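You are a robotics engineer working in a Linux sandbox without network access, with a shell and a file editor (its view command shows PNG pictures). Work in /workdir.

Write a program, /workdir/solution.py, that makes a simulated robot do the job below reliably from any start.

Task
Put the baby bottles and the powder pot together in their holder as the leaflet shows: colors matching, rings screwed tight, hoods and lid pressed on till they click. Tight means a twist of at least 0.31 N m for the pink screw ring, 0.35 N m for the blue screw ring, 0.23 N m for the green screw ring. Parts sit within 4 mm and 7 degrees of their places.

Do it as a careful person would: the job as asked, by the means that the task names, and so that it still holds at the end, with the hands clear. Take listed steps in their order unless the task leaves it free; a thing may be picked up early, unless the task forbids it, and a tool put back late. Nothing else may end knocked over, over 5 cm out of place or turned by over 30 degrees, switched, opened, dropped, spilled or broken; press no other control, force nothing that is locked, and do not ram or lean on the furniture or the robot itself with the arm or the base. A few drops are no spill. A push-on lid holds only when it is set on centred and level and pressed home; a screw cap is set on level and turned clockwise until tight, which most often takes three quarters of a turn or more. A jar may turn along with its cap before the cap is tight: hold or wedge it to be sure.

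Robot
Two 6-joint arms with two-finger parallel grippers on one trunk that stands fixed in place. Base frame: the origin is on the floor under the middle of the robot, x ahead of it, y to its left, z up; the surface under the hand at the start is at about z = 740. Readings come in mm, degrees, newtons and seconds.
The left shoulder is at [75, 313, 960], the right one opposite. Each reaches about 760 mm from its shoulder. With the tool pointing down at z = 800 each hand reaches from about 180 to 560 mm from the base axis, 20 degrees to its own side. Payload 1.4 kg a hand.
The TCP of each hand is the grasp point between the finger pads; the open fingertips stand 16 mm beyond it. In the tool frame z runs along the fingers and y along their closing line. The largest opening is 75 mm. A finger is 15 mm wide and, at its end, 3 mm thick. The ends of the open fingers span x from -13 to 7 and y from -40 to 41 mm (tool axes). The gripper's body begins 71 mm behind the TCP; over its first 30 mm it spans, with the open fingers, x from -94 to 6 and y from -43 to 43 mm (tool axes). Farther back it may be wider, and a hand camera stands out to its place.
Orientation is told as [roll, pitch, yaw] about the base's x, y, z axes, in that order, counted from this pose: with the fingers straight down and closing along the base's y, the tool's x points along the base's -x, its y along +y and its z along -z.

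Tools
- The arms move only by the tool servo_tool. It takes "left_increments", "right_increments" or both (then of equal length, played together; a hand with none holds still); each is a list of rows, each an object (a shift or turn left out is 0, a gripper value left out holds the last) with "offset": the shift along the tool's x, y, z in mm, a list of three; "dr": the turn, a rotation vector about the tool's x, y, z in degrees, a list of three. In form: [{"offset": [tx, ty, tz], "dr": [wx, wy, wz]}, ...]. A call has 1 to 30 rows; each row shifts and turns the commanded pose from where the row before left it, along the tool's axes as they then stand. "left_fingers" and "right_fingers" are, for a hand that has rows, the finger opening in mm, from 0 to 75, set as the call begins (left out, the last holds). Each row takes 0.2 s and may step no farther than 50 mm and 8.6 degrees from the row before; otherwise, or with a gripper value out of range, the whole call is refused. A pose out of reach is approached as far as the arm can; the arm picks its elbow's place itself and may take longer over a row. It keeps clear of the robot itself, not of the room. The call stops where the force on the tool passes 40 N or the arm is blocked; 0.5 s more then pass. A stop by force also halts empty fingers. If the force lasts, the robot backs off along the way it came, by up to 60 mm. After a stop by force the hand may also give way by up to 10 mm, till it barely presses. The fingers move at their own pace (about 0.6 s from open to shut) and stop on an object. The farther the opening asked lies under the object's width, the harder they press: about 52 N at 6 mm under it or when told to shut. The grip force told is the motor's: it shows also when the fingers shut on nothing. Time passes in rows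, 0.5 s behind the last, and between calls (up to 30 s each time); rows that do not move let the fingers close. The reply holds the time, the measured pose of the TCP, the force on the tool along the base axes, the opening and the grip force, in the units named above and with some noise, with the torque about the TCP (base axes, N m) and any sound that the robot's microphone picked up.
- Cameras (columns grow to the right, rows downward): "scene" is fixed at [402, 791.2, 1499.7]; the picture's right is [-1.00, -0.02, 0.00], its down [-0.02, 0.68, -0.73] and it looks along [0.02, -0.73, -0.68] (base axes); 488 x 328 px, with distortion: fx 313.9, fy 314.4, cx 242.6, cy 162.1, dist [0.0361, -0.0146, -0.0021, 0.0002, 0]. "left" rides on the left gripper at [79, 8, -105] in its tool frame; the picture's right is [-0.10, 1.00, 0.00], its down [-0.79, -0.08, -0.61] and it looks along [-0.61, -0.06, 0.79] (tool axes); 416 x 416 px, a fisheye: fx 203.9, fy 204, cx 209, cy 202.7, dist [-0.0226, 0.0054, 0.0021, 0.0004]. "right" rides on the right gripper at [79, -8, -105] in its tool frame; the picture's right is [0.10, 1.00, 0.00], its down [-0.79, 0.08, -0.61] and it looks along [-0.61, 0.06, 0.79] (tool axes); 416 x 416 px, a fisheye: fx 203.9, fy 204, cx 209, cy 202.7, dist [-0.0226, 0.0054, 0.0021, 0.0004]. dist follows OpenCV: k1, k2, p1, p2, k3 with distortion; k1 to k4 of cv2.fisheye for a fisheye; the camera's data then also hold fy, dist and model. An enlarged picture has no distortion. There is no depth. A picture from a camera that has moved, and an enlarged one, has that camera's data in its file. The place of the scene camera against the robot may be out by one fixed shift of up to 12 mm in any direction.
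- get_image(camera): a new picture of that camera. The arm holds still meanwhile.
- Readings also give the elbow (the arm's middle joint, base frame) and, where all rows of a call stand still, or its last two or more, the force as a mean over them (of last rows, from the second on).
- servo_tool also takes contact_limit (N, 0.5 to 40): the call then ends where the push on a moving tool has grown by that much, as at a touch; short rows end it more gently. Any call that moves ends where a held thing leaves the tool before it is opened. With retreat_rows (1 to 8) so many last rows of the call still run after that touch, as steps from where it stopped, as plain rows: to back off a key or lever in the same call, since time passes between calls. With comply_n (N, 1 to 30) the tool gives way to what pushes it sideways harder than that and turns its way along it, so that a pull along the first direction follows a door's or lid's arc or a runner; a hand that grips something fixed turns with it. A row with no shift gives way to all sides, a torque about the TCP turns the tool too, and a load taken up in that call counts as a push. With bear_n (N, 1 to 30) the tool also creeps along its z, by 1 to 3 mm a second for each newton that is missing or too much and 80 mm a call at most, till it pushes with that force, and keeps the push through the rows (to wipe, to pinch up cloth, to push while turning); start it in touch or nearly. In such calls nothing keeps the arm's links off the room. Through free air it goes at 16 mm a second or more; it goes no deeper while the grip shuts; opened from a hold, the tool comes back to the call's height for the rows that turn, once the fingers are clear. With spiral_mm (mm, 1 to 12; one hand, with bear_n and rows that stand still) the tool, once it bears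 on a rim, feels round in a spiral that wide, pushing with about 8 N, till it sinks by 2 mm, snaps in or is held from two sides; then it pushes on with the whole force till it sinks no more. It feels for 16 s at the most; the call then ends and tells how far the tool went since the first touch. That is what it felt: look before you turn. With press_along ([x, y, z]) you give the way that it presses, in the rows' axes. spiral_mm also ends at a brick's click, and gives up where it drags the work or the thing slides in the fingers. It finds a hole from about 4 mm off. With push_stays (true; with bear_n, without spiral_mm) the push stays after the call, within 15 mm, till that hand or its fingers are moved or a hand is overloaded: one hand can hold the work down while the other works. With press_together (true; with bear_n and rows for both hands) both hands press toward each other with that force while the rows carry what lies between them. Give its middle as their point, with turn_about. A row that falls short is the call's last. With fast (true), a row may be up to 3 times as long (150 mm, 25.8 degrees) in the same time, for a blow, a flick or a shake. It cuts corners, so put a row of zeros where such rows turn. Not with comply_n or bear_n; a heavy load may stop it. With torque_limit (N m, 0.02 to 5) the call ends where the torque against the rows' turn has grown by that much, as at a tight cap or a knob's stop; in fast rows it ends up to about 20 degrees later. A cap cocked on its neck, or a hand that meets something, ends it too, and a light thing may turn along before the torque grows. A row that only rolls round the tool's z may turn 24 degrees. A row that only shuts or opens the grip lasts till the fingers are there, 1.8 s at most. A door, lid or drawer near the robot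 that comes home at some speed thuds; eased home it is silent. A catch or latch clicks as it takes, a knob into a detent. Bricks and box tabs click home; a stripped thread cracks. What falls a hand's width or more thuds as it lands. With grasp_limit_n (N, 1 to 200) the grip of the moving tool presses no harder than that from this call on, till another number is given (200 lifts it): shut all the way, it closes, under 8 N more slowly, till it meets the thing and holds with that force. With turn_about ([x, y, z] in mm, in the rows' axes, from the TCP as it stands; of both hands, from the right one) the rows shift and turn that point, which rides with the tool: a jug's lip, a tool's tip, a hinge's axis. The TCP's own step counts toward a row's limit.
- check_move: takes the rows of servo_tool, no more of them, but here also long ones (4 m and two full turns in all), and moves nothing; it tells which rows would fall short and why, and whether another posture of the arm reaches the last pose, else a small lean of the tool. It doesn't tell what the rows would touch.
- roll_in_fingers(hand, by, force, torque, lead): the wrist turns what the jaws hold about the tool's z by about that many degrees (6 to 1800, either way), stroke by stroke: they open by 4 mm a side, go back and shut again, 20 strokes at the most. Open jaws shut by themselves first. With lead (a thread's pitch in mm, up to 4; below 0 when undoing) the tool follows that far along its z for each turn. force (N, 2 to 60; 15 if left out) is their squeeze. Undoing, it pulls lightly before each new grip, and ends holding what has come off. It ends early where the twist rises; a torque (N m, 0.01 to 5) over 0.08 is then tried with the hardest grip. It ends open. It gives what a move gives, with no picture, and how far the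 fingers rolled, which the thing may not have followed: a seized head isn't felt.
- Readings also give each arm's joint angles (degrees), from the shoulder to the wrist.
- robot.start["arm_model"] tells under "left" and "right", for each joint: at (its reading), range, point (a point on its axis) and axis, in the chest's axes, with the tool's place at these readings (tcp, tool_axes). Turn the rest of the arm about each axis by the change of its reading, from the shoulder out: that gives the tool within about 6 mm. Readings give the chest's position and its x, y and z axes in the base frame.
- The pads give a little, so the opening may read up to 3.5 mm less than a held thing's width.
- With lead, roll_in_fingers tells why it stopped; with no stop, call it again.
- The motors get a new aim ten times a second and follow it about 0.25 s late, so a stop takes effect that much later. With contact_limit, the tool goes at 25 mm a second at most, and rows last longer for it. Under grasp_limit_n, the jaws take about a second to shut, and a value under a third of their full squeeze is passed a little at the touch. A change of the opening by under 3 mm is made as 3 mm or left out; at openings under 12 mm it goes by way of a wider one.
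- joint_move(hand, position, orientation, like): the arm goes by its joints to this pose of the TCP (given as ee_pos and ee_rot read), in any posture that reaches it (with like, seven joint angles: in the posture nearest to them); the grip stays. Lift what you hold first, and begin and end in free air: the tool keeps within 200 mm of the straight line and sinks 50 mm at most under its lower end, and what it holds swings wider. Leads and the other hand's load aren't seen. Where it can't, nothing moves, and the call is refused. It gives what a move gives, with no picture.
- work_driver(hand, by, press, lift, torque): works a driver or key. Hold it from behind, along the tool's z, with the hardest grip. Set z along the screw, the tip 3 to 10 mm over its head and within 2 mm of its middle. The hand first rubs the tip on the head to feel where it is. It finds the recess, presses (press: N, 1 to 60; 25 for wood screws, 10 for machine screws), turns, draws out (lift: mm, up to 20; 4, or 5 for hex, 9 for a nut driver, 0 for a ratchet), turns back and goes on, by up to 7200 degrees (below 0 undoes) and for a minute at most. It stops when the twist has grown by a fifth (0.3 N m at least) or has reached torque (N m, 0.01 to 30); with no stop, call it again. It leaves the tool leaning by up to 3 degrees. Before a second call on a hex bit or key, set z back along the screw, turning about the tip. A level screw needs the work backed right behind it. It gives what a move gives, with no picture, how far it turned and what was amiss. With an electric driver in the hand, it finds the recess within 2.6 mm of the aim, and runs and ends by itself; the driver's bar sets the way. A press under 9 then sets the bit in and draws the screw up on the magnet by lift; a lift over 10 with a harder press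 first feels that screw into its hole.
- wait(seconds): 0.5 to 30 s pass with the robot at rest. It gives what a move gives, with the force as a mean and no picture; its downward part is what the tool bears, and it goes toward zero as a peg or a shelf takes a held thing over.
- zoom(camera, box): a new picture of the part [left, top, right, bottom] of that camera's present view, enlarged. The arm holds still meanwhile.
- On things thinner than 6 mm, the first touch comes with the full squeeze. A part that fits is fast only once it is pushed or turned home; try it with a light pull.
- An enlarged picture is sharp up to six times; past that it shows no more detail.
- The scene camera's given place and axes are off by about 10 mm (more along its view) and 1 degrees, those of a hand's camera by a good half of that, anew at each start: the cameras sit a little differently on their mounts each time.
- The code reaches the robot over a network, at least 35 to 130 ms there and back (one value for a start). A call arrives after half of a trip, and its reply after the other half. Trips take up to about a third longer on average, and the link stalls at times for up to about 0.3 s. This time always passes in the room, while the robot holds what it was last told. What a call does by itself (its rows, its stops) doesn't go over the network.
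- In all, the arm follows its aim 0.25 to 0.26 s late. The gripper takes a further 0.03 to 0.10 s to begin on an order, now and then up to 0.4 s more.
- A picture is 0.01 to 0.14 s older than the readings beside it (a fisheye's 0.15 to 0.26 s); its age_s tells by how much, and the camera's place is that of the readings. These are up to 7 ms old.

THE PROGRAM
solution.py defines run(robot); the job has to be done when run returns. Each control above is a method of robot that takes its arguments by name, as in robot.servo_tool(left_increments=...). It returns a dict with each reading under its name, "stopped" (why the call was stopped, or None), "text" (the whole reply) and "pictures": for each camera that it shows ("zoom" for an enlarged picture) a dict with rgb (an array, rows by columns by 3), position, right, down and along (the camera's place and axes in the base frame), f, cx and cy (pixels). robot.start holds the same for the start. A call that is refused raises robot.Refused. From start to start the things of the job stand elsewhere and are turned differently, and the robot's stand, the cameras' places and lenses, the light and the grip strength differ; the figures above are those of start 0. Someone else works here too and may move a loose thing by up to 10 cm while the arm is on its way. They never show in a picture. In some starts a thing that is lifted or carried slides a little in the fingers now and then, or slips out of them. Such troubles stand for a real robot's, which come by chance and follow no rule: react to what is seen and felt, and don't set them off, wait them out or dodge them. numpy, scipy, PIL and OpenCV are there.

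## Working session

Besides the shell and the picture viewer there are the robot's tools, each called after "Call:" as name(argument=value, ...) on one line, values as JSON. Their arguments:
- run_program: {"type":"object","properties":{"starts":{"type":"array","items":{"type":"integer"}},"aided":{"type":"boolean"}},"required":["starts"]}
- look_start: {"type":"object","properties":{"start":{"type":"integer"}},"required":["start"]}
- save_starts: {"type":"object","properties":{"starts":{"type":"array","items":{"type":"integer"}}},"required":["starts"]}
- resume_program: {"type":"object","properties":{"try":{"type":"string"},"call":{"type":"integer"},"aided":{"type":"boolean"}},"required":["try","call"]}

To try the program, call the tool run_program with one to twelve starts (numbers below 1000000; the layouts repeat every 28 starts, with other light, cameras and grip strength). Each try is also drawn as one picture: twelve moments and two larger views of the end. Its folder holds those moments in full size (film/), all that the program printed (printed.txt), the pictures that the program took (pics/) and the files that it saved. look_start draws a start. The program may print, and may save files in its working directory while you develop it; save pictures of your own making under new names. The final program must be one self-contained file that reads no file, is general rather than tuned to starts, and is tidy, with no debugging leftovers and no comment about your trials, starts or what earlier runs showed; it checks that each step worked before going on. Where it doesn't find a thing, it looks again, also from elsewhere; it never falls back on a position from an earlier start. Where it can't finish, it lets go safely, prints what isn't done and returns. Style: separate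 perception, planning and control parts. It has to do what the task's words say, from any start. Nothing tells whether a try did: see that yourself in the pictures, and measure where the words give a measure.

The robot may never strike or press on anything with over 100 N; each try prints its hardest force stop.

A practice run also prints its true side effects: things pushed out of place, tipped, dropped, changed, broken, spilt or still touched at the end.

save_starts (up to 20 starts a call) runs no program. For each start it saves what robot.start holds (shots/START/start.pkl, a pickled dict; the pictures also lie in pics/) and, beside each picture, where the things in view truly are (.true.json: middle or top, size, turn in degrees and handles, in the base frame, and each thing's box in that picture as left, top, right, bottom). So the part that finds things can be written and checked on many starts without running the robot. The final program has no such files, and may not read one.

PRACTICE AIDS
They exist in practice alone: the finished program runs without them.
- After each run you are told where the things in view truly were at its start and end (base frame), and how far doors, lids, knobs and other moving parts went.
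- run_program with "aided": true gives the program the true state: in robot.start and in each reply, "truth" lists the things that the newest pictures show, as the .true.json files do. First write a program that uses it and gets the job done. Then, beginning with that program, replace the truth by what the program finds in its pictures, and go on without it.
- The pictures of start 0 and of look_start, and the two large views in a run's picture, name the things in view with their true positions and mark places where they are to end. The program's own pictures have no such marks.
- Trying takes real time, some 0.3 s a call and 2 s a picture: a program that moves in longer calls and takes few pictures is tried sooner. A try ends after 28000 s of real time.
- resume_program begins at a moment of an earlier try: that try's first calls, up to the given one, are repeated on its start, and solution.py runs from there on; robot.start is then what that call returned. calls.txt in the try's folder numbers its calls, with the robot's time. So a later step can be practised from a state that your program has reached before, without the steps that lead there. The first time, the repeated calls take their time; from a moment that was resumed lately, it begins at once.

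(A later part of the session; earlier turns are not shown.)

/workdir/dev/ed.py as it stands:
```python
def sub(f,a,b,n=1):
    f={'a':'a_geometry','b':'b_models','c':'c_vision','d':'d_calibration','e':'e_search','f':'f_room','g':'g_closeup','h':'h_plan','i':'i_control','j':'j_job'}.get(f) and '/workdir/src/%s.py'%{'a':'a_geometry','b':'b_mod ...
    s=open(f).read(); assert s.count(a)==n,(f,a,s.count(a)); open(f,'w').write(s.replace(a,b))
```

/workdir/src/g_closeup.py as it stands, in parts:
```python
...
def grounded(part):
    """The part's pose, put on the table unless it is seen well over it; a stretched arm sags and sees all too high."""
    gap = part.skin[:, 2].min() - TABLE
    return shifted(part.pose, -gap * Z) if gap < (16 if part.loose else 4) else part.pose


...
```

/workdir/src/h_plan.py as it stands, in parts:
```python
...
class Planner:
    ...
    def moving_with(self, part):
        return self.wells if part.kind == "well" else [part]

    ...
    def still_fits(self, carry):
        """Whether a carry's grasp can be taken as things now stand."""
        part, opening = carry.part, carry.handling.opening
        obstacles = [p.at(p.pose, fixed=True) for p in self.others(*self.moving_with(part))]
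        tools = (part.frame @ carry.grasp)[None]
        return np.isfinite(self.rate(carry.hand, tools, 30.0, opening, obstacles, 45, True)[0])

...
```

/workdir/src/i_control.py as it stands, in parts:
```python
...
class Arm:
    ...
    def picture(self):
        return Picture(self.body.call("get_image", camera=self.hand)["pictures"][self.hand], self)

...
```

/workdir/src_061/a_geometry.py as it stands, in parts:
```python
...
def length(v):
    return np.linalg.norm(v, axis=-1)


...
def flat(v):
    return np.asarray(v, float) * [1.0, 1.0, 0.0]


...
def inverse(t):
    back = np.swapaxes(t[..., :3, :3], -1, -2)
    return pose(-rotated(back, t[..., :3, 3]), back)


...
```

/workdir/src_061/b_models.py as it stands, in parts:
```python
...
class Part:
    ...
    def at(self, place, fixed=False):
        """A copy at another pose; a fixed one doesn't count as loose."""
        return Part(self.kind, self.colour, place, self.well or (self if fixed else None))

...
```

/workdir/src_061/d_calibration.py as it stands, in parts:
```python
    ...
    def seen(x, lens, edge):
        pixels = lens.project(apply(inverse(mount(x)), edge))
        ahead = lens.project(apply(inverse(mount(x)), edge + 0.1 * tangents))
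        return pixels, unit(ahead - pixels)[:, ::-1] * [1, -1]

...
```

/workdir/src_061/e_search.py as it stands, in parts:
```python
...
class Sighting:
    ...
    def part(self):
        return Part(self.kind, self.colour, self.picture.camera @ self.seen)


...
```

```bash
cd /workdir; cat src/g_closeup.py; cat src/e_search.py
```

```text
# =============================================================================
# Perception: close looks and things that have moved
# =============================================================================

# The radius and the height of a ring on each kind of part that shows its colour from above.
RIMS = {"well": (30, 26), "bottle": (26, 80), "pot": (22, 55), "vent": (13, 90), "teat": (9, 16), "ring": (21, 19),
        "feeder": (21, 120), "hood": (22, 40), "lid": (22, 12)}


def framing(lens, camera, parts, margin, floor):
    """The square of a camera's view that holds what of the parts lies over a height, with a margin in mm."""
    points = np.vstack([part.skin for part in parts])
    points = apply(inverse(camera), points[points[:, 2] > floor])
    pixels = lens.project(points)
    low, high = pixels.min(0), pixels.max(0)
    half = np.clip(max(high - low) / 2 + margin * lens.focal[0] / length(points.mean(0)), 35, 130)
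    middle = np.clip((low + high) / 2, half, lens.size - half)
    return np.round(np.r_[middle - half, middle + half]).astype(int).tolist()


def grounded(part):
    """The part's pose, put on the table unless it is seen well over it; a stretched arm sags and sees all too high."""
    gap = part.skin[:, 2].min() - TABLE
    return shifted(part.pose, -gap * Z) if gap < (16 if part.loose else 4) else part.pose


def shift_all(parts, motion):
    for part in parts:
        part.pose = pose(apply(motion, part.foot), turn(turn_vector(motion[:3, :3] @ part.pose[:3, :3])))


def level_part(motion, point):
    """What a motion does within the table's plane, at a point."""
    return shifted(turned(pose(), about(2, heading(motion[:3, 0])), point), flat(apply(motion, point) - point))


def fit_tilted(picture, part, others, search, spread, tilt, axes=np.eye(3), pivot=None):
    """The part as it is fitted with the given freedom, and the score of that."""
    for _ in range(3 if part.kind == "vent" else 1):   # seen end on, a vent shows its tilt only faintly
        fit = fit_parts(picture, [part], search, spread, tilt, others, axes, pivot)
        part = part.at(fit.motion @ part.pose)
    return part, float(np.sqrt(fit.quality * overlap(picture, part, others)))


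def fit_loose(picture, part, others):
    """The sighting of a part on the table, which may be nearer or farther than was thought."""
    best = first = judge(picture, part, 12.0, others, 2.0)
    for share in (0.0, -0.06, -0.12, 0.06):
        if best.score < 0.8:
            guess = first.part.at(shifted(first.part.pose, share * (part.centre - picture.eye)))
            sighting = judge(picture, guess, 12.0, others, 8.0)
            best = sighting if sighting.score > max(best.score, first.score + 0.08) else best
    return best


def fit_held(picture, part, others):
    """The part as it truly sits between the fingers, where it may have slid, swung and been squashed."""
    axes, pivot = picture.tool[:3, :3], apply(picture.tool, 8.0 * Z)
    across = axes[:, 1] @ part.pose[:3, :3]
    soft = 0.6 * part.shape.soft < picture.opening < part.shape.soft - 0.8
    give = 1 - (picture.opening + 0.8) / part.shape.soft if soft else 0.0
    squash = pose(rotation=np.eye(3) - give * np.outer(across, across))

    def fitted(angle, search, spread, swing):
        guess = part.at(turned(part.pose, turn(angle * axes[:, 1]), pivot) @ squash)
        found, score = fit_tilted(picture, guess, others, search, spread, swing, axes, pivot)
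        return part.at(found.pose @ np.linalg.inv(squash)), score

    vent, teat = part.kind == "vent", part.kind == "teat"
    best = fitted(0, 6.0, (3, 1, 2), 12.0 if vent else (0.7, 0.7 if teat else 3, 0.7))
    for angle in (0, -12, 12, -26, 26):
        if best[1] < 0.6:
            found, score = fitted(angle, 16.0, (10, 1, 10), 12.0 if vent else (2, 6, 2))
            best = max(best, (found, score - 0.15), key=lambda option: option[1])
    return best


def fit_seated(picture, part, others):
    """The part as it sits on its stack, maybe askew, and the score of that."""
    best = fit_tilted(picture, part, others, 9.0, (6, 6, 4), (3, 3, 0))
    for angle in range(0, 360, 60):
        if best[1] < 0.55:
            guess = part.at(shifted(turned(part.pose, turn(22 * direction(angle)), part.foot), 6 * Z))
            found, score = fit_tilted(picture, guess, others, 14.0, (10, 10, 5), (9, 9, 0))
            best = max(best, (found, score - 0.08), key=lambda option: option[1])
    return best


def rim_search(picture, parts, middle):
    """The motion that best lays the parts' rims on their colours, within a hand's width of where they were."""
    cell = 4.0
    line, radii = cell * np.arange(-70, 71), cell * np.hypot(*np.indices((21, 21)) - 10)
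    moves = np.array(box(line[42:-42], line[42:-42], np.arange(-60.0, 61.0, 3.0)))
    scores = 0.0
    for part in parts:
        (radius, height), offset = RIMS[part.kind], part.foot - middle
        pixels = picture.pixels(middle + np.reshape(box(line, line, [offset[2] + height]), (len(line), -1, 3)))
        rim = (np.abs(radii - radius) < 2.6).astype(np.float32)
        match = cv2.filter2D(sample(picture.paint(part), pixels) * picture.lens.covers(pixels), -1, rim / rim.sum())
        places = moves + length(flat(offset)) * direction(heading(offset) + moves[:, 2])
        cells = np.round(places[:, :2] / cell).astype(int) + 70
        scores = scores + match[cells[:, 0], cells[:, 1]]
    move = moves[scores.argmax()]
    return shifted(turned(pose(), about(2, move[2]), middle), flat(move))


def follow_holder(picture, fixed, others):
    """Moves the wells and what is in them to where the picture shows them."""
    middle = np.mean([part.foot for part in fixed if part.kind == "well"], 0)

    def fitted(motion):
        fit = fit_parts(picture, [part.at(motion @ part.pose) for part in fixed], 9.0, (15, 15, 2), (0, 0, 4), others)
        return fit.quality, level_part(fit.motion @ motion, middle)

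    shown = sum(outline(picture, part, others + [p for p in fixed if p is not part]).share
                for part in fixed if length(part.foot - picture.eye) < 430 and picture.sees(part.centre, -20))
    if shown > 1.5:
        best = fitted(pose())
        if best[0] < 0.45:
            quality, motion = fitted(rim_search(picture, fixed, middle))
            best = (quality, motion) if quality > best[0] + 0.08 else best
        if best[0] > 0.3:
            shift_all(fixed, best[1])


def follow_part(picture, part, others):
    """Moves a loose part to where the picture shows it."""
    if (length(part.centre - picture.eye) > 430 or not picture.sees(part.centre, 15)
            or outline(picture, part, others).share < 0.7):
        return
    best = judge(picture, part, 8.0, others, 2.0)
    if best.score < 0.45:
        near = [s for s in detect(picture, [(part.kind, part.colour)], others, True)
                if length(s.part.centre - part.centre) < 150 and s.score > max(0.55, best.score + 0.2)]
        best = max([best] + near, key=lambda sighting: sighting.score)
    found = best.part
    gap, sight = found.skin[:, 2].min() - TABLE, found.centre - picture.eye
    vague = length(sight) > 230 and part.kind != "vent"   # its size in the picture hardly tells its distance
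    place = shifted(found.pose, -gap / sight[2] * sight) if vague and 4 < gap < 25 else grounded(found)
    if best.score > 0.55 and length(part.at(place).centre - part.centre) > 5:
        part.pose = place


def review(picture, parts, carried):
    """Brings the places of the parts that are not carried up to date with a wide picture."""
    fixed = [part for part in parts if not part.loose and part not in carried]
    if fixed:
        follow_holder(picture, fixed, [p for p in parts if p not in fixed])
    for part in parts:
        if part.loose and part not in carried:
            follow_part(picture, part, [p for p in parts if p is not part])


# =============================================================================
# Perception: finding the parts
# =============================================================================

# The ways in which a part rests: the tilt of its axis and the height of its origin over the table.
USUAL_RESTS = {"well": [(0, PLATE)], "vent": [(81, 3.3), (0, 10)]}
FALLEN_RESTS = {"bottle": [(90, 25.8)], "pot": [(90, 26)], "hood": [(90, 26), (180, 45)], "teat": [(110, 16.4)],
                "ring": [(90, 26), (180, 21.5)], "lid": [(180, 12)], "feeder": [(90, 26)]}


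@dataclass
class Sighting:
    """A part as one picture shows it, in the camera's frame."""
    picture: Picture
    kind: str
    colour: str
    seen: np.ndarray
    score: float

    @property
    def part(self):
        return Part(self.kind, self.colour, self.picture.camera @ self.seen)


def resting_pose(spot, azimuth, tilt, height):
    return pose(flat(spot) + (TABLE + height) * Z, about(2, azimuth) @ about(1, tilt))


def patches(picture, part, view, thorough):
    """For each patch of the part's colour: its middle, or pixels all over it where it is larger than the part."""
    mask = ((picture.paint(part) > 0.5) & view).astype(np.uint8)
    _, labels, stats, middles = cv2.connectedComponentsWithStats(mask)
    for label in np.flatnonzero(stats[1:, cv2.CC_STAT_AREA] >= 12) + 1:
        pixel = picture.pixel_size(picture.on_level(middles[label], TABLE + 30))
        size = stats[label, cv2.CC_STAT_AREA] * pixel ** 2 / part.shape.patch
        seeds = middles[label][None][:int(0.2 < size < 2.6)]
        if size > 1.5 and thorough:
            step = int(12 / pixel) + 1
            seeds = np.vstack([seeds, step * np.argwhere(labels[::step, ::step] == label)[:, ::-1]])
        spots = picture.on_level(seeds, TABLE + 30)
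        yield seeds[(spots[:, 0] > 100) & (spots[:, 0] < 900) & (np.abs(spots[:, 1]) < 950)]


def guesses(picture, part, pixel, tilt, height):
    """The ways in which the part may rest at a tilt so that its colour shows at the pixel."""
    lying = 0 < tilt < 180
    for azimuth in range(0, 360, 15) if lying else [0]:
        rest = resting_pose(np.zeros(3), azimuth, tilt, height)
        mark = apply(rest, part.shape.mark)
        spot = picture.on_level(pixel, mark[2])
        bulge = 0.75 * part.shape.radius * (part.kind == "bottle" and not lying)
        yield part.at(shifted(rest, spot - mark + bulge * unit(flat(spot - picture.eye))))


def judge(picture, part, search, others=(), loose=6.0):
    """Fits a part near a guess and scores the fit from 0 to 1; loose tells how far its height may be off."""
    tilt = (3, 3, 10) if abs(part.axis[2]) < 0.9 else 0
    fit = fit_parts(picture, [part], search, (30, 30, loose), tilt, others)
    found = part.at(fit.motion @ part.pose)
    score = np.sqrt(fit.quality * overlap(picture, found, others)) * ramp(fit.share, 0.3, 0.7)
    return Sighting(picture, part.kind, part.colour, inverse(picture.camera) @ found.pose, float(score))


def detect(picture, wanted, known=(), thorough=False, fallen=False):
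    """All that looks like one of the wanted (kind, colour) pairs and is none of the known parts."""
    found, view = [], picture.open_view(known)
    for kind, colour in sorted(set(wanted)):
        part = Part(kind, colour, pose())
        rests = USUAL_RESTS.get(kind, [(0, 0)]) + fallen * FALLEN_RESTS.get(kind, [])
        for seeds, rest in itertools.product(patches(picture, part, view, thorough), rests):
            if 0 < rest[0] < 180 and len(seeds) > 8:
                seeds = seeds[::len(seeds) // 8]
            rough = [(overlap(picture, guess), guess)
                     for seed in seeds for guess in guesses(picture, part, seed, *rest)]
            rough.sort(key=lambda item: -item[0])
            found += [judge(picture, guess, 14.0, known) for score, guess in rough[:1 + 3 * thorough] if score > 0.12]
    return [sighting for sighting in found if sighting.score > 0.3]


def calibrate(pictures, tracks):
    """Adjusts the arm models so that all sightings of each part agree, and tells where the parts' centres lie."""
    models = list(dict.fromkeys(picture.model for picture in pictures))
    sightings = [sighting for track in tracks for sighting in track]
    owner = np.repeat(np.arange(len(tracks)), [len(track) for track in tracks])
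    hands = np.array([s.picture.model.hand for s in sightings])
    q, slack = (np.array([getattr(s.picture, key) for s in sightings]) for key in ("q", "slack"))
    seen = np.array([apply(s.seen, SHAPES[s.kind].centre) for s in sightings])
    distance = length(seen)[:, None]
    doubt = np.array([[2.0 if s.kind in ("teat", "vent", "well") else 1.0] for s in sightings])
    spots = np.array([np.median([s.part.centre for s in track], 0) for track in tracks])
    kinds = [track[0].kind for track in tracks]
    levels = np.array([TABLE + SHAPES[kind].centre[2] + PLATE * (kind == "well") for kind in kinds])
    loose = np.array([100.0 if kind == "vent" else 0.5 for kind in kinds])
    size = len(ArmModel.USUAL)
    known = {}

    def cameras(model, terms):
        key = model.hand, terms.tobytes()
        if key not in known:
            model.errors = model.USUAL + model.SPREAD * terms
            known[key] = model.tool(q, slack) @ model.mount * (hands == model.hand)[:, None, None]
        return known[key]

    def misfit(x):
        terms, centres = x[:len(models) * size], spots + x[len(models) * size:].reshape(-1, 3)
        camera = sum(cameras(model, own) for model, own in zip(models, terms.reshape(-1, size)))
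        expected = apply(inverse(camera), centres[owner][:, None])[:, 0]
        across = (unit(expected) - unit(seen)) * distance / (0.5 + 0.0015 * distance) / np.sqrt(doubt)
        deep = (length(expected)[:, None] / distance - 1) / (0.025 * doubt ** 2)
        return np.concatenate([across.ravel(), deep.ravel(), (centres[:, 2] - levels) / loose, terms])

    x = np.concatenate([(m.errors - m.USUAL) / m.SPREAD for m in models] + [np.zeros(spots.size)])
    for loss, scale in (("soft_l1", 3.0), ("cauchy", 2.5)):
        x = least_squares(misfit, x, loss=loss, f_scale=scale, max_nfev=25, ftol=1e-4).x
        known.clear()
    for model, terms in zip(models, x[:len(models) * size].reshape(-1, size)):
        model.errors = model.USUAL + model.SPREAD * terms
    for picture in pictures:
        picture.locate()
    return spots + x[len(models) * size:].reshape(-1, 3)


def gather(sightings, wanted, radius):
    """The best supported place for each wanted part, as lists of sightings; no two share a place."""
    centres = np.array([s.part.centre for s in sightings]).reshape(-1, 3)
    groups = []
    for seed, centre in zip(sightings, centres):
        near = [s for s, gap in zip(sightings, length(flat(centres - centre)))
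                if gap < radius and (s.kind, s.colour) == (seed.kind, seed.colour)]
        groups.append(list({id(s.picture): s for s in sorted(near, key=lambda s: s.score)}.values()))
    groups.sort(key=lambda group: -sum(s.score ** 4 for s in group))
    tracks, missing, taken = [], list(wanted), []
    for group in groups:
        centre = np.median([s.part.centre for s in group], 0)
        if (group[0].kind, group[0].colour) in missing and all(length(flat(centre - t)) > 28 for t in taken):
            missing.remove((group[0].kind, group[0].colour))
            tracks.append(group)
            taken.append(centre)
    return tracks


def merged(track, centre=None):
    """One part out of its sightings."""
    parts = [sighting.part for sighting in track]
    weights = np.array([s.score ** 4 / length(s.seen[:3, 3]) ** 2 for s in track])
    axes = np.array([part.axis for part in parts])
    leader = max(axes, key=lambda axis: weights[angle_between(axes, axis) < 20].sum())
    weights = weights * (angle_between(axes, leader) < 20)
    axis = unit(weights @ axes) if leader[2] < 0.9 else Z
    centre = weights @ np.array([part.centre for part in parts]) / weights.sum() if centre is None else centre
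    return parts[0].at(pose(centre - parts[0].shape.centre[2] * axis, align(Z, axis)))


def holder_wells(middle, azimuth):
    return [Part("well", colour, resting_pose(middle + offset * direction(azimuth), azimuth, 0, PLATE))
            for colour, offset in zip(WELL_ORDER, WELL_OFFSETS)]


def holder_through(wells):
    """All wells of the holder, from two or more of them that agree; none if there are no such."""
    for count in (4, 3, 2):
        for some in itertools.combinations(wells, count):
            offsets = np.array([WELL_OFFSETS[WELL_ORDER.index(well.colour)] for well in some])
            feet = np.array([flat(well.foot) for well in some])
            azimuth = heading((offsets - offsets.mean()) @ feet)
            middles = feet - np.outer(offsets, direction(azimuth))
            if np.ptp(offsets) > 0 and length(middles - middles.mean(0)).max() < 7:
                return holder_wells(middles.mean(0), azimuth)
    return []


def cross_check(pictures, parts, known=()):
    """Sightings of the parts in all the pictures that should show them."""
    sightings = [judge(picture, part, 5.0, [*known, *(p for p in parts if length(p.centre - part.centre) > 40)], 1.5)
                 for part in parts for picture in pictures
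                 if length(part.centre - picture.eye) < 620 and picture.sees(part.centre)]
    return [sighting for sighting in sightings if sighting.score > 0.42]


def seek(pictures, wanted, known, fallen):
    """Those of the wanted parts on which two or more of the pictures agree."""
    sightings = [s for picture in pictures for s in detect(picture, wanted, known, True, fallen)]
    leads = [merged(track) for track in gather(sightings, 4 * wanted, 16.0)]
    sightings = [sighting for lead in leads for sighting in cross_check(pictures, [lead], known)]
    return [merged(track) for track in gather(sightings, wanted, 16.0) if len(track) > 1]


def lacking(parts, stacks=STACKS):
    wanted = kit(stacks)
    for part in parts:
        wanted.remove((part.kind, part.colour))
    return wanted


def take_stock(pictures):
    """Calibrates the arms on the survey's pictures and tells where the parts are."""
    for model in {picture.model for picture in pictures}:
        model.tint = wood_tint([picture for picture in pictures if picture.model is model])
    sightings = [sighting for picture in pictures for sighting in detect(picture, KIT)]
    single = [item for item in KIT if KIT.count(item) == 1]
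    for wanted, radius, least in ((single, 60.0, 0.55), (KIT, 20.0, 0.5)):
        tracks = gather([s for s in sightings if s.score > least], wanted, radius)
        calibrate(pictures, [track for track in tracks if len(track) > 1])
    leads = [merged(track) for track in gather(sightings, KIT + 2 * [("teat", "amber")], 16.0)]
    tracks = [track for track in gather(cross_check(pictures, leads), KIT, 16.0) if len(track) > 1]
    parts = [merged(track, centre) for track, centre in zip(tracks, calibrate(pictures, tracks))]
    parts = holder_through([p for p in parts if p.kind == "well"]) + [p for p in parts if p.kind != "well"]
    return parts + seek(pictures, lacking(parts), parts, False)
```

```bash
cd /workdir; cat exp/z_far.py; cat exp/zz.py; cat dev/g1.py dev/g3.py; ls runs | tail -30
```

```text
def run(robot):
    job = Job(robot); _S['job'] = job; job.take_stock(); pl = job.planner
    ring = max((p for p in job.parts if p.kind == 'ring'), key=lambda p: p.centre[0])
    def looked(self, handling):
        for tag in ('open', 'shut'):
            if tag == 'shut': self.shut(handling)
            guess = ring.at(shifted(ring.pose, 8 * Z))
            pic = self.close_up([guess], 25); s = fit_loose(pic, guess, [])
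            corner = apply(self.tool, [7.5, 0, 15]) - s.part.foot
            log('FAR', tag, _fmt(pic), _fmt(s), 'foot in tool', apply(inverse(self.tool), s.part.foot).round(1), 'corner height %.1f radial %.1f' % (corner[2], corner @ unit(flat(self.tool[:3, 2]))), 'w', self.opening, 'q', self.q, 'F', self.reading('ft_force'))
        if self.holds(handling): return True
        self.open(handling.opening); return False
    Arm.grip = looked
    for _ in range(5):
        try:
            job.carry(pl.somehow(pl.next_carry, ring, 0))
        except Mishap as m: print(m); job.let_go()
        if ring.centre[0] < 700: break

def yaws(job, arm, tag, colour):
    T=job.body.call('get_image',camera='scene').get('truth')
    if not T: return
    d={t['name']:t for t in T}
    r,b=d.get(colour+' screw ring'),d.get(colour+' baby bottle')
    s = 'TRUE %s' % tag
    if r and b: s+=' ring %s tilt %s/%s yaw %s/%s rel %s' % (r['centre'],r['tilt'],b['tilt'],r['yaw'],b['yaw'],(b['yaw']-r['yaw'])%360)
    else: s+=' '+str(list(d))[:200]
    log(s)
_tw = Job.twist
def _twist(self, arm, helper):
    c=self.hold.part.colour; first=inverse(helper.tool) @ arm.tool; axis=self.hold.inside[:3,2]
    if AIDED: yaws(self, arm, 'before', c)
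    ax=self.hold.part.axis; t0=arm.tool
    def line(*a, **k):
        r = Arm.line(arm, *a, **k)
        log('TW rel %.1f torque %.2f helper %.2f push %.1f moved' % (-turn_vector((inverse(first) @ inverse(helper.tool) @ arm.tool)[:3, :3]) @ axis, arm.reading("ft_torque") @ ax, helper.reading("ft_torque") @ ax, arm.reading("ft_force") @ ax), (arm.tool-t0)[:3,3].round(), helper.opening, r)
        return r
    arm.line = line
    try: r = _tw(self, arm, helper)
    finally: del arm.line
    if AIDED: yaws(self, arm, 'after', c)
    return r
Job.twist = _twist

_sc = Job.screw
def _screw(self, arm, stroke):
    def move(*a, **k):
        r = Arm.move(arm, *a, **k); log('SCREW end', (arm.tool-stroke[-1])[:3,3].round(1), turn_vector(stroke[-1][:3,:3].T@arm.tool[:3,:3]).round(1), 'F', arm.reading('ft_force'), 'M', arm.reading('ft_torque'), arm.opening, r); return r
    arm.move = move
    try: _sc(self, arm, stroke)
    finally: del arm.move
Job.screw = _screw
from lib import *
import re
rows=[]
for folder in sorted(glob.glob('/workdir/runs/05[4-6]_*')+glob.glob('/workdir/runs/06[01]_*')):
    run=folder.split('/')[-1]
    if not os.path.exists(folder+'/looks.pkl'): continue
    s=int(run.split('start')[1])
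    f=open(folder+'/looks.pkl','rb'); L=[]
    while True:
        try:
            x=pickle.load(f); x['data'].pop('rgb'); L.append(x)
        except EOFError: break
    first=[x for x in L if x['parts']]
    if not first: continue
    G=gauge(mk_parts(first[0]['parts']),s)
    seen={}
    for l in open(folder+'/log.txt'):
        m=re.search(r'judge pic(\d+) Sight ([\d.]+) (\w+) (\w+)@\[([^\]]*)\]/(\d+) d\[[^\]]*\] \[([^\[]*) \[([^\]]*)\] yaw \S+ tilt (\S+) z\[([^\]]*)\]',l)
        if not m: continue
        n,sc,col,kind=int(m[1]),float(m[2]),m[3],m[4]
        if kind not in('ring','hood','lid','teat','pot','bottle') or sc<0.7 or int(m[6])>3 or kind not in m[7]: continue
        c=np.array(m[5].split(),float); t=np.array(m[8].split(','),float); z0=float(m[10].split(',')[0])
        t=apply(G,np.r_[t[:2],z0]+SHAPES[kind].centre)
        if length(c-t)>30: continue
        if n not in seen or sc>seen[n]['score']:
            x=L[n]; seen[n]=dict(run=run,n=n,score=sc,kind=kind,seen=c,true=t,q=x['q'],slack=x['slack'],hand=x['hand'],model=x['model'])
    rows+=list(seen.values()); print(run,len(seen),G[:2,3].round(1))
pickle.dump(rows,open('g1.pkl','wb'))
from lib import *
np.set_printoptions(precision=1)
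rows=pickle.load(open('g1.pkl','rb'))
done=set()
for r in rows:
    k=(r['run'],r['hand'])
    s=int(r['run'].split('start')[1])
    if k not in done and s%28 in(11,12,2,16):
        done.add(k); e=r['model']['errors']; print(s%28,k,e[:6],e[6:12].round(2).tolist(),e[12:15],e[15:18],e[18:21],e[21:])
for r in rows:
    s=int(r['run'].split('start')[1]); h=r['hand']
    if s%28==11 and h=='right' and r['run'][:3] in('060','061'): print(r['run'],r['kind'],r['true'],r['q'],r['seen']-r['true'])
058_start44
058_start68
059_start78
060_start82
060_start84
060_start85
060_start86
060_start90
060_start92
060_start95
060_start99
061_start101
061_start102
061_start114
061_start123
061_start93
061_start94
061_start97
061_start98
062_start123
062_start67
062_start95
063_start11
063_start123
063_start151
063_start179
063_start207
063_start39
063_start67
063_start95
```

```bash
cd /workdir; grep -n "class Picture" -A62 src/c_vision.py; cat dev/ed.py; cat dev/build.sh
```

```text
70:class Picture:
71-    """A hand camera's picture with its lens, its colour maps and the arm's state when it was taken."""
72-
73-    def __init__(self, data, arm):
74-        self.lens, self.model, self.q, self.slack = Lens(data), arm.model, arm.q, arm.slack
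75-        self.rgb = cv2.GaussianBlur(data["rgb"].astype(np.float32), (0, 0), 0.7)
76-        self.opening, self.gripper = arm.opening, gripper_blocks(arm.opening)
77-        self.maps, self.shows_faint = {}, False
78-        self.locate()
79-
80-    def locate(self):
81-        self.tool = self.model.tool(self.q, self.slack)
82-        self.camera = self.tool @ self.model.mount
83-        self.eye = self.camera[:3, 3]
84-
85-    def pixel_size(self, point):
86-        return length(point - self.eye) / self.lens.focal[0]
87-
88-    def pixels(self, points):
89-        return self.lens.project(apply(inverse(self.camera), points))
90-
91-    def rays(self, pixels):
92-        return self.lens.rays(pixels) @ self.camera[:3, :3].T
93-
94-    def on_level(self, pixels, z):
95-        rays = self.rays(pixels)
96-        return self.eye + rays * ((z - self.eye[2]) / np.minimum(rays[..., 2:], -1e-3))
97-
98-    def paint(self, part):
99-        return self.colour(part.colour, part.shape.vivid)
100-
101-    def painted(self, shape):
102-        return shape.painted | shape.faint if self.shows_faint else shape.painted
103-
104-    def colour(self, name, vivid=1.0):
105-        """How much each pixel looks like the colour, from 0 to 1."""
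106-        if (name, vivid) not in self.maps:
107-            chroma = log_chroma(self.rgb) - self.model.tint + WOOD_TINT
108-            strength, light = length(chroma), self.rgb.max(-1)
109-            if name == "wood":
110-                match = ramp(length(chroma - WOOD_TINT), 0.15, 0.08)
111-            elif name == "cream":
112-                match = ramp(length(chroma - 0.45 * WOOD_TINT), 0.16, 0.08) * ramp(light, 55, 75)
113-            elif name == "grey":
114-                match = ramp(strength, 0.4, 0.25)
115-            else:
116-                hue, spread, low, high = COLOURS[name]
117-                match = ramp(np.abs(wrap(heading(chroma) - hue)), 1.4 * spread, 0.7 * spread)
118-                match *= ramp(strength / vivid - low, -0.09, 0.09) * ramp(strength - high, 0.09, -0.09)
119-                match *= ramp(light, 25, 45)
120-            self.maps[name, vivid] = match.astype(np.float32)
121-        return self.maps[name, vivid]
122-
123-    def hidden(self, points, others=()):
124-        """Which points lie behind the gripper or behind one of the given parts."""
125-        return occluded(self.eye, points, [(b, self.tool) for b in self.gripper] + [(p.shape, p.pose) for p in others])
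126-
127-    def grid(self, step):
128-        columns, rows = (np.arange(step / 2 - 0.5, size, step) for size in self.lens.size)
129-        return np.stack(np.meshgrid(columns, rows), -1)
130-
131-    def open_view(self, parts=()):
132-        """A mask of the pixels that show neither the gripper nor one of the parts."""
def sub(f,a,b,n=1):
    f={'a':'a_geometry','b':'b_models','c':'c_vision','d':'d_calibration','e':'e_search','f':'f_room','g':'g_closeup','h':'h_plan','i':'i_control','j':'j_job'}.get(f) and '/workdir/src/%s.py'%{'a':'a_geometry','b':'b_models','c':'c_vision','d':'d_calibration','e':'e_search','f':'f_room','g':'g_closeup','h':'h_plan','i':'i_control','j':'j_job'}[f] or f
    s=open(f).read(); assert s.count(a)==n,(f,a,s.count(a)); open(f,'w').write(s.replace(a,b))
#!/bin/bash
# usage: build.sh [extra files]
cd /workdir; cat src/[a-y]_*.py "$@" > solution.py; python3 -c "import ast;ast.parse(open('solution.py').read())" && wc -l solution.py
```

```bash
cd /workdir; for r in 063_start11 063_start123 063_start39; do echo == $r; cat runs/$r/printed.txt | head; grep -n -E "judge pic.*ring|still_fits|next_carry|descend|FAR" runs/$r/log.txt | tail -22 | cut -c1-260; done
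```

```text
== 063_start11
4:  81.1 #43    ~ judge pic23 Sight 0.90 blue ring@[ 790.9 -268.2  760.7]/0 d[-1.3  0.1  5.7] [blue screw ring [781.0, -264.0, 751.0] yaw 176.0 tilt 0 z[740.0, 761.0]]
7:  88.1 #46    ~ judge pic25 Sight 0.89 blue ring@[ 792.4 -270.4  760.5]/0 d[ 1.5 -2.3  5.5] [blue screw ring [781.0, -264.0, 751.0] yaw 176.0 tilt 0 z[740.0, 761.0]]
9:  92.7 #49    ~ judge pic26 Sight 0.80 blue ring@[ 794.1 -269.3  761.5]/0 d[1.7 1.2 1.1] [blue screw ring [781.0, -264.0, 751.0] yaw 176.0 tilt 0 z[740.0, 761.0]]
11:  94.6 #51    ~ judge pic27 Sight 0.80 blue ring@[ 794.3 -269.4  761.7]/0 d[ 0.2 -0.2  0.2] [blue screw ring [781.0, -264.0, 751.0] yaw 176.0 tilt 0 z[740.0, 761.0]]
13:  94.6 #52    ~ judge pic28 Sight 0.79 blue ring@[ 794.2 -269.5  761.7]/0 d[ 1.8  0.9 -1.3] [blue screw ring [781.0, -264.0, 751.0] yaw 176.0 tilt 0 z[740.0, 761.0]]
14:  94.6 #52    ~ judge pic28 Sight 0.79 blue ring@[ 794.2 -269.5  761.7]/0 d[ 0.  0. -0.] [blue screw ring [781.0, -264.0, 751.0] yaw 176.0 tilt 0 z[740.0, 761.0]]
15:  94.6 #52    ~ judge pic28 Sight 0.79 blue ring@[ 794.2 -269.5  761.7]/0 d[ 8.2  1.7 -0.3] [blue screw ring [781.0, -264.0, 751.0] yaw 176.0 tilt 0 z[740.0, 761.0]]
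16:  94.6 #52    ~ judge pic28 Sight 0.53 blue ring@[ 781.7 -268.7  761.8]/0 d[ 3.8  4.3 -0.5] [blue screw ring [781.0, -264.0, 751.0] yaw 176.0 tilt 0 z[740.0, 761.0]]
17:  94.6 #52    ~ judge pic28 Sight 0.79 blue ring@[ 794.3 -269.5  761.7]/0 d[-8.1 -1.7  0.3] [blue screw ring [781.0, -264.0, 751.0] yaw 176.0 tilt 0 z[740.0, 761.0]]
18:  94.6 #52    FAR open pic28 Sight 0.79 blue ring@[ 794.2 -269.5  761.7]/0 foot in tool [20.8 -0.9 26.4] corner height 17.4 radial -2.5 w 58.0 q [ 1.3 84.7 28.   6.4 84.7  0.7] F [-1.4, 0.3, 0.5]
20:  97.7 #54    ~ judge pic29 Sight 0.84 blue ring@[ 794.  -268.6  761.7]/0 d[ 1.6  1.9 -1.3] [blue screw ring [781.0, -264.0, 751.0] yaw 176.0 tilt 0 z[740.0, 762.0]]
21:  97.7 #54    FAR shut pic29 Sight 0.84 blue ring@[ 794.  -268.6  761.7]/0 foot in tool [22.6  0.2 25.5] corner height 18.4 radial -0.9 w 43.6 q [ 1.4 84.6 28.2  5.7 84.8  0.7] F [-1.4, 1.0, 0.8]
== 063_start123
the hand does not get to it
the hand does not get to it
the fingers did not get hold of it
7:  88.0 #47    ~ judge pic25 Sight 0.91 blue ring@[ 794.  -271.   766.6]/0 d[-1.4  2.  11.6] [blue screw ring [781.0, -265.0, 751.0] yaw 176.0 tilt 0 z[740.0, 761.0]]
12: 111.4 #58    ~ judge pic27 Sight 0.89 blue ring@[ 795.3 -273.5  764.5]/0 d[ 1.3 -2.4  9.5] [blue screw ring [781.0, -265.0, 751.0] yaw 176.0 tilt 0 z[740.0, 761.0]]
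17: 134.4 #68    ~ judge pic29 Sight 0.86 blue ring@[ 793.8 -271.4  765.1]/0 d[-1.4  2.  10.1] [blue screw ring [781.0, -265.0, 751.0] yaw 176.0 tilt 0 z[740.0, 761.0]]
19: 142.7 #74    ~ judge pic30 Sight 0.76 blue ring@[ 796.7 -270.   763.6]/0 d[ 2.9  1.5 -1.5] [blue screw ring [781.0, -265.0, 751.0] yaw 176.0 tilt 0 z[740.0, 761.0]]
20: 142.7 #74    ~ judge pic30 Sight 0.76 blue ring@[ 796.8 -270.   763.6]/0 d[ 0.1 -0.   0. ] [blue screw ring [781.0, -265.0, 751.0] yaw 176.0 tilt 0 z[740.0, 761.0]]
21: 142.7 #74    ~ judge pic30 Sight 0.75 blue ring@[ 796.6 -270.   763.6]/0 d[9.1 0.7 0.2] [blue screw ring [781.0, -265.0, 751.0] yaw 176.0 tilt 0 z[740.0, 761.0]]
22: 142.7 #74    ~ judge pic30 Sight 0.76 blue ring@[ 796.8 -270.   763.6]/0 d[18.3  1.3  0.5] [blue screw ring [781.0, -265.0, 751.0] yaw 176.0 tilt 0 z[740.0, 761.0]]
23: 142.7 #74    ~ judge pic30 Sight 0.76 blue ring@[ 797.  -270.   763.6]/0 d[-8.9 -0.7 -0.2] [blue screw ring [781.0, -265.0, 751.0] yaw 176.0 tilt 0 z[740.0, 761.0]]
25: 144.6 #76    ~ judge pic31 Sight 0.79 blue ring@[ 795.  -269.6  763.8]/0 d[-1.7  0.4  0.2] [blue screw ring [781.0, -265.0, 751.0] yaw 176.0 tilt 0 z[740.0, 761.0]]
26: 144.6 #76    ~ judge pic31 Sight 0.79 blue ring@[ 795.  -269.5  763.8]/0 d[-0.   0.1 -0. ] [blue screw ring [781.0, -265.0, 751.0] yaw 176.0 tilt 0 z[740.0, 761.0]]
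27: 144.6 #76    ~ judge pic31 Sight 0.81 blue ring@[ 795.  -269.6  763.8]/0 d[ 9.   0.7 -0.1] [blue screw ring [781.0, -265.0, 751.0] yaw 176.0 tilt 0 z[740.0, 761.0]]
28: 144.6 #76    ~ judge pic31 Sight 0.60 blue ring@[ 789.4 -268.7  763.6]/0 d[12.4  2.3 -0.3] [blue screw ring [781.0, -265.0, 751.0] yaw 176.0 tilt 0 z[740.0, 761.0]]
29: 144.6 #76    ~ judge pic31 Sight 0.79 blue ring@[ 794.7 -269.8  763.8]/0 d[-9.3 -1.   0.1] [blue screw ring [781.0, -265.0, 751.0] yaw 176.0 tilt 0 z[740.0, 761.0]]
31: 148.1 #79    ~ judge pic32 Sight 0.42 blue ring@[ 791.6 -274.7  766.4]/0 d[-2.3 -3.3  3.4] [blue screw ring [781.0, -265.0, 751.0] yaw 176.0 tilt 0 z[740.0, 761.0]]
32: 148.1 #79    ~ judge pic32 Sight 0.41 blue ring@[ 792.9 -277.4  766.5]/0 d[ 1.4 -2.7  0.1] [blue screw ring [781.0, -265.0, 751.0] yaw 176.0 tilt 0 z[740.0, 761.0]]
33: 148.1 #79    ~ judge pic32 Sight 0.43 blue ring@[ 792.  -275.   766.4]/0 d[10.2  0.5  0. ] [blue screw ring [781.0, -265.0, 751.0] yaw 176.0 tilt 0 z[740.0, 761.0]]
34: 148.1 #79    ~ judge pic32 Sight 0.43 blue ring@[ 792.  -274.9  766.4]/0 d[20.   1.3  0.1] [blue screw ring [781.0, -265.0, 751.0] yaw 176.0 tilt 0 z[740.0, 761.0]]
35: 148.1 #79    ~ judge pic32 Sight 0.42 blue ring@[ 793.  -277.3  766.5]/0 d[-8.3 -3.4  0.1] [blue screw ring [781.0, -265.0, 751.0] yaw 176.0 tilt 0 z[740.0, 761.0]]
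36: 148.1 #79    FAR open pic32 Sight 0.42 blue ring@[ 791.6 -274.7  766.4]/0 foot in tool [ 3.5 -3.3 27.2] corner height 4.1 radial -12.2 w 58.1 q [ 3.3 85.  26.5 12.  94.5  7.4] F [-5.7, 0.1, 1.1]
38: 153.0 #81    ~ judge pic33 Sight 0.84 blue ring@[ 813.8 -270.1  764.6]/0 d[20.   1.4  1.6] [blue screw ring [799.0, -263.0, 751.0] yaw -179.0 tilt 0 z[740.0, 761.0]]
39: 153.0 #81    FAR shut pic33 Sight 0.84 blue ring@[ 813.8 -270.1  764.6]/0 foot in tool [-2.9  0.1 47.3] corner height 10.6 radial -32.2 w 0.0 q [ 3.4 85.6 24.5 12.9 94.4  7.3] F [-2.1, 1.5, 1.1]
44: 164.3 #87    ~ judge pic35 Sight 0.87 blue ring@[ 811.9 -270.9  762.7]/0 d[-3.6  0.3  7.7] [blue screw ring [799.0, -263.0, 751.0] yaw -179.0 tilt 0 z[740.0, 761.0]]
== 063_start39
4:  78.4 #43    ~ judge pic23 Sight 0.91 blue ring@[ 789.8 -269.7  760. ]/0 d[-1.9  0.   5. ] [blue screw ring [781.0, -265.0, 751.0] yaw 176.0 tilt 0 z[740.0, 761.0]]
7:  84.6 #46    ~ judge pic25 Sight 0.92 blue ring@[ 791.1 -270.9  760.6]/0 d[ 1.2 -1.2  5.6] [blue screw ring [781.0, -265.0, 751.0] yaw 176.0 tilt 0 z[740.0, 761.0]]
9:  92.5 #52    ~ judge pic26 Sight 0.80 blue ring@[ 791.7 -270.1  760.4]/0 d[ 0.6  0.8 -0.2] [blue screw ring [781.0, -265.0, 751.0] yaw 176.0 tilt 0 z[740.0, 761.0]]
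10:  92.5 #52    ~ judge pic26 Sight 0.83 blue ring@[ 791.8 -270.2  760.4]/0 d[ 0.1 -0.1 -0. ] [blue screw ring [781.0, -265.0, 751.0] yaw 176.0 tilt 0 z[740.0, 761.0]]
11:  92.5 #52    ~ judge pic26 Sight 0.80 blue ring@[ 791.6 -270.1  760.4]/0 d[ 8.6  1.8 -0.3] [blue screw ring [781.0, -265.0, 751.0] yaw 176.0 tilt 0 z[740.0, 761.0]]
12:  92.5 #52    ~ judge pic26 Sight 0.83 blue ring@[ 791.8 -270.2  760.4]/0 d[17.3  3.4 -0.5] [blue screw ring [781.0, -265.0, 751.0] yaw 176.0 tilt 0 z[740.0, 761.0]]
13:  92.5 #52    ~ judge pic26 Sight 0.81 blue ring@[ 791.8 -270.1  760.4]/0 d[-8.5 -1.8  0.3] [blue screw ring [781.0, -265.0, 751.0] yaw 176.0 tilt 0 z[740.0, 761.0]]
15:  92.5 #53    ~ judge pic27 Sight 0.82 blue ring@[ 791.7 -270.1  760.4]/0 d[0. 0. 0.] [blue screw ring [781.0, -265.0, 751.0] yaw 176.0 tilt 0 z[740.0, 761.0]]
17:  92.5 #54    ~ judge pic28 Sight 0.80 blue ring@[ 791.8 -270.2  760.4]/0 d[ 0.8  0.7 -2.6] [blue screw ring [781.0, -265.0, 751.0] yaw 176.0 tilt 0 z[740.0, 761.0]]
18:  92.5 #54    ~ judge pic28 Sight 0.81 blue ring@[ 791.9 -270.1  760.4]/0 d[ 0.1  0.  -0. ] [blue screw ring [781.0, -265.0, 751.0] yaw 176.0 tilt 0 z[740.0, 761.0]]
19:  92.5 #54    ~ judge pic28 Sight 0.81 blue ring@[ 791.8 -270.1  760.4]/0 d[ 8.6  1.8 -0.1] [blue screw ring [781.0, -265.0, 751.0] yaw 176.0 tilt 0 z[740.0, 761.0]]
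20:  92.5 #54    ~ judge pic28 Sight 0.82 blue ring@[ 791.8 -270.1  760.4]/0 d[17.1  3.6 -0.2] [blue screw ring [781.0, -265.0, 751.0] yaw 176.0 tilt 0 z[740.0, 761.0]]
21:  92.5 #54    ~ judge pic28 Sight 0.81 blue ring@[ 791.9 -270.1  760.4]/0 d[-8.5 -1.7  0.1] [blue screw ring [781.0, -265.0, 751.0] yaw 176.0 tilt 0 z[740.0, 761.0]]
22:  92.5 #54    FAR open pic28 Sight 0.80 blue ring@[ 791.8 -270.2  760.4]/0 foot in tool [19.9 -1.2 27.9] corner height 17.4 radial -4.0 w 58.1 q [ 1.3 83.8 29.5  6.4 84.5  0.5] F [-3.5, -0.5, -0.1]
24:  95.7 #56    ~ judge pic29 Sight 0.78 blue ring@[ 795.  -268.7  761.7]/0 d[ 4.   2.2 -1.3] [blue screw ring [785.0, -263.0, 752.0] yaw 165.0 tilt 0 z[741.0, 762.0]]
25:  95.7 #56    ~ judge pic29 Sight 0.78 blue ring@[ 795.1 -268.7  761.7]/0 d[0. 0. 0.] [blue screw ring [785.0, -263.0, 752.0] yaw 165.0 tilt 0 z[741.0, 762.0]]
26:  95.7 #56    ~ judge pic29 Sight 0.74 blue ring@[ 793.  -270.5  761.7]/0 d[ 6.6 -0.  -0.1] [blue screw ring [785.0, -263.0, 752.0] yaw 165.0 tilt 0 z[741.0, 762.0]]
27:  95.7 #56    ~ judge pic29 Sight 0.72 blue ring@[ 789.2 -267.9  761.6]/0 d[11.4  4.4 -0.1] [blue screw ring [785.0, -263.0, 752.0] yaw 165.0 tilt 0 z[741.0, 762.0]]
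28:  95.7 #56    ~ judge pic29 Sight 0.79 blue ring@[ 795.6 -268.1  761.7]/0 d[-8.  -1.1  0. ] [blue screw ring [785.0, -263.0, 752.0] yaw 165.0 tilt 0 z[741.0, 762.0]]
29:  95.7 #56    FAR shut pic29 Sight 0.78 blue ring@[ 795.  -268.7  761.7]/0 foot in tool [14.9 -0.1 29.2] corner height 14.0 radial -7.8 w 42.5 q [ 1.2 84.2 29.1  6.6 84.5  0.5] F [-2.9, 0.4, 0.3]
```

```bash
cd /workdir/dev; cat > e1.py <<'EOF'
from ed import sub
sub('g','''def shift_all(parts, motion):''','''def misread(q, seen, part):
    """Whether a part only seems to lie elsewhere, as the readings of a stretched arm are least true."""
    return q[2] < 42 and length(flat(seen.centre - part.centre)) < 22


def shift_all(parts, motion):''')
sub('g','''    if best.score > 0.55 and length(part.at(place).centre - part.centre) > 5:
        part.pose = place
''','''    seen = part.at(place)
    if best.score > 0.55 and length(seen.centre - part.centre) > 5 and not misread(picture.q, seen, part):
        part.pose = place
''')
sub('j','''        shift_all(self.planner.moving_with(part), grounded(seen) @ inverse(part.pose))
        if not self.planner.still_fits(carry):''','''        if not misread(arm.q, seen, part):
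            shift_all(self.planner.moving_with(part), grounded(seen) @ inverse(part.pose))
        if not self.planner.still_fits(carry):''')
sub('j','''range(2 if arm.q[2] < 36 else 0):   # the readings of a stretched arm are least true''','''range(2 if arm.q[2] < 36 else 0):   # a stretched arm is best guided by sight''')
EOF
PYTHONPATH=. python3 e1.py; cd ..; dev/build.sh exp/z_log.py exp/zz.py exp/z_far.py
```

```text
3063 solution.py
```

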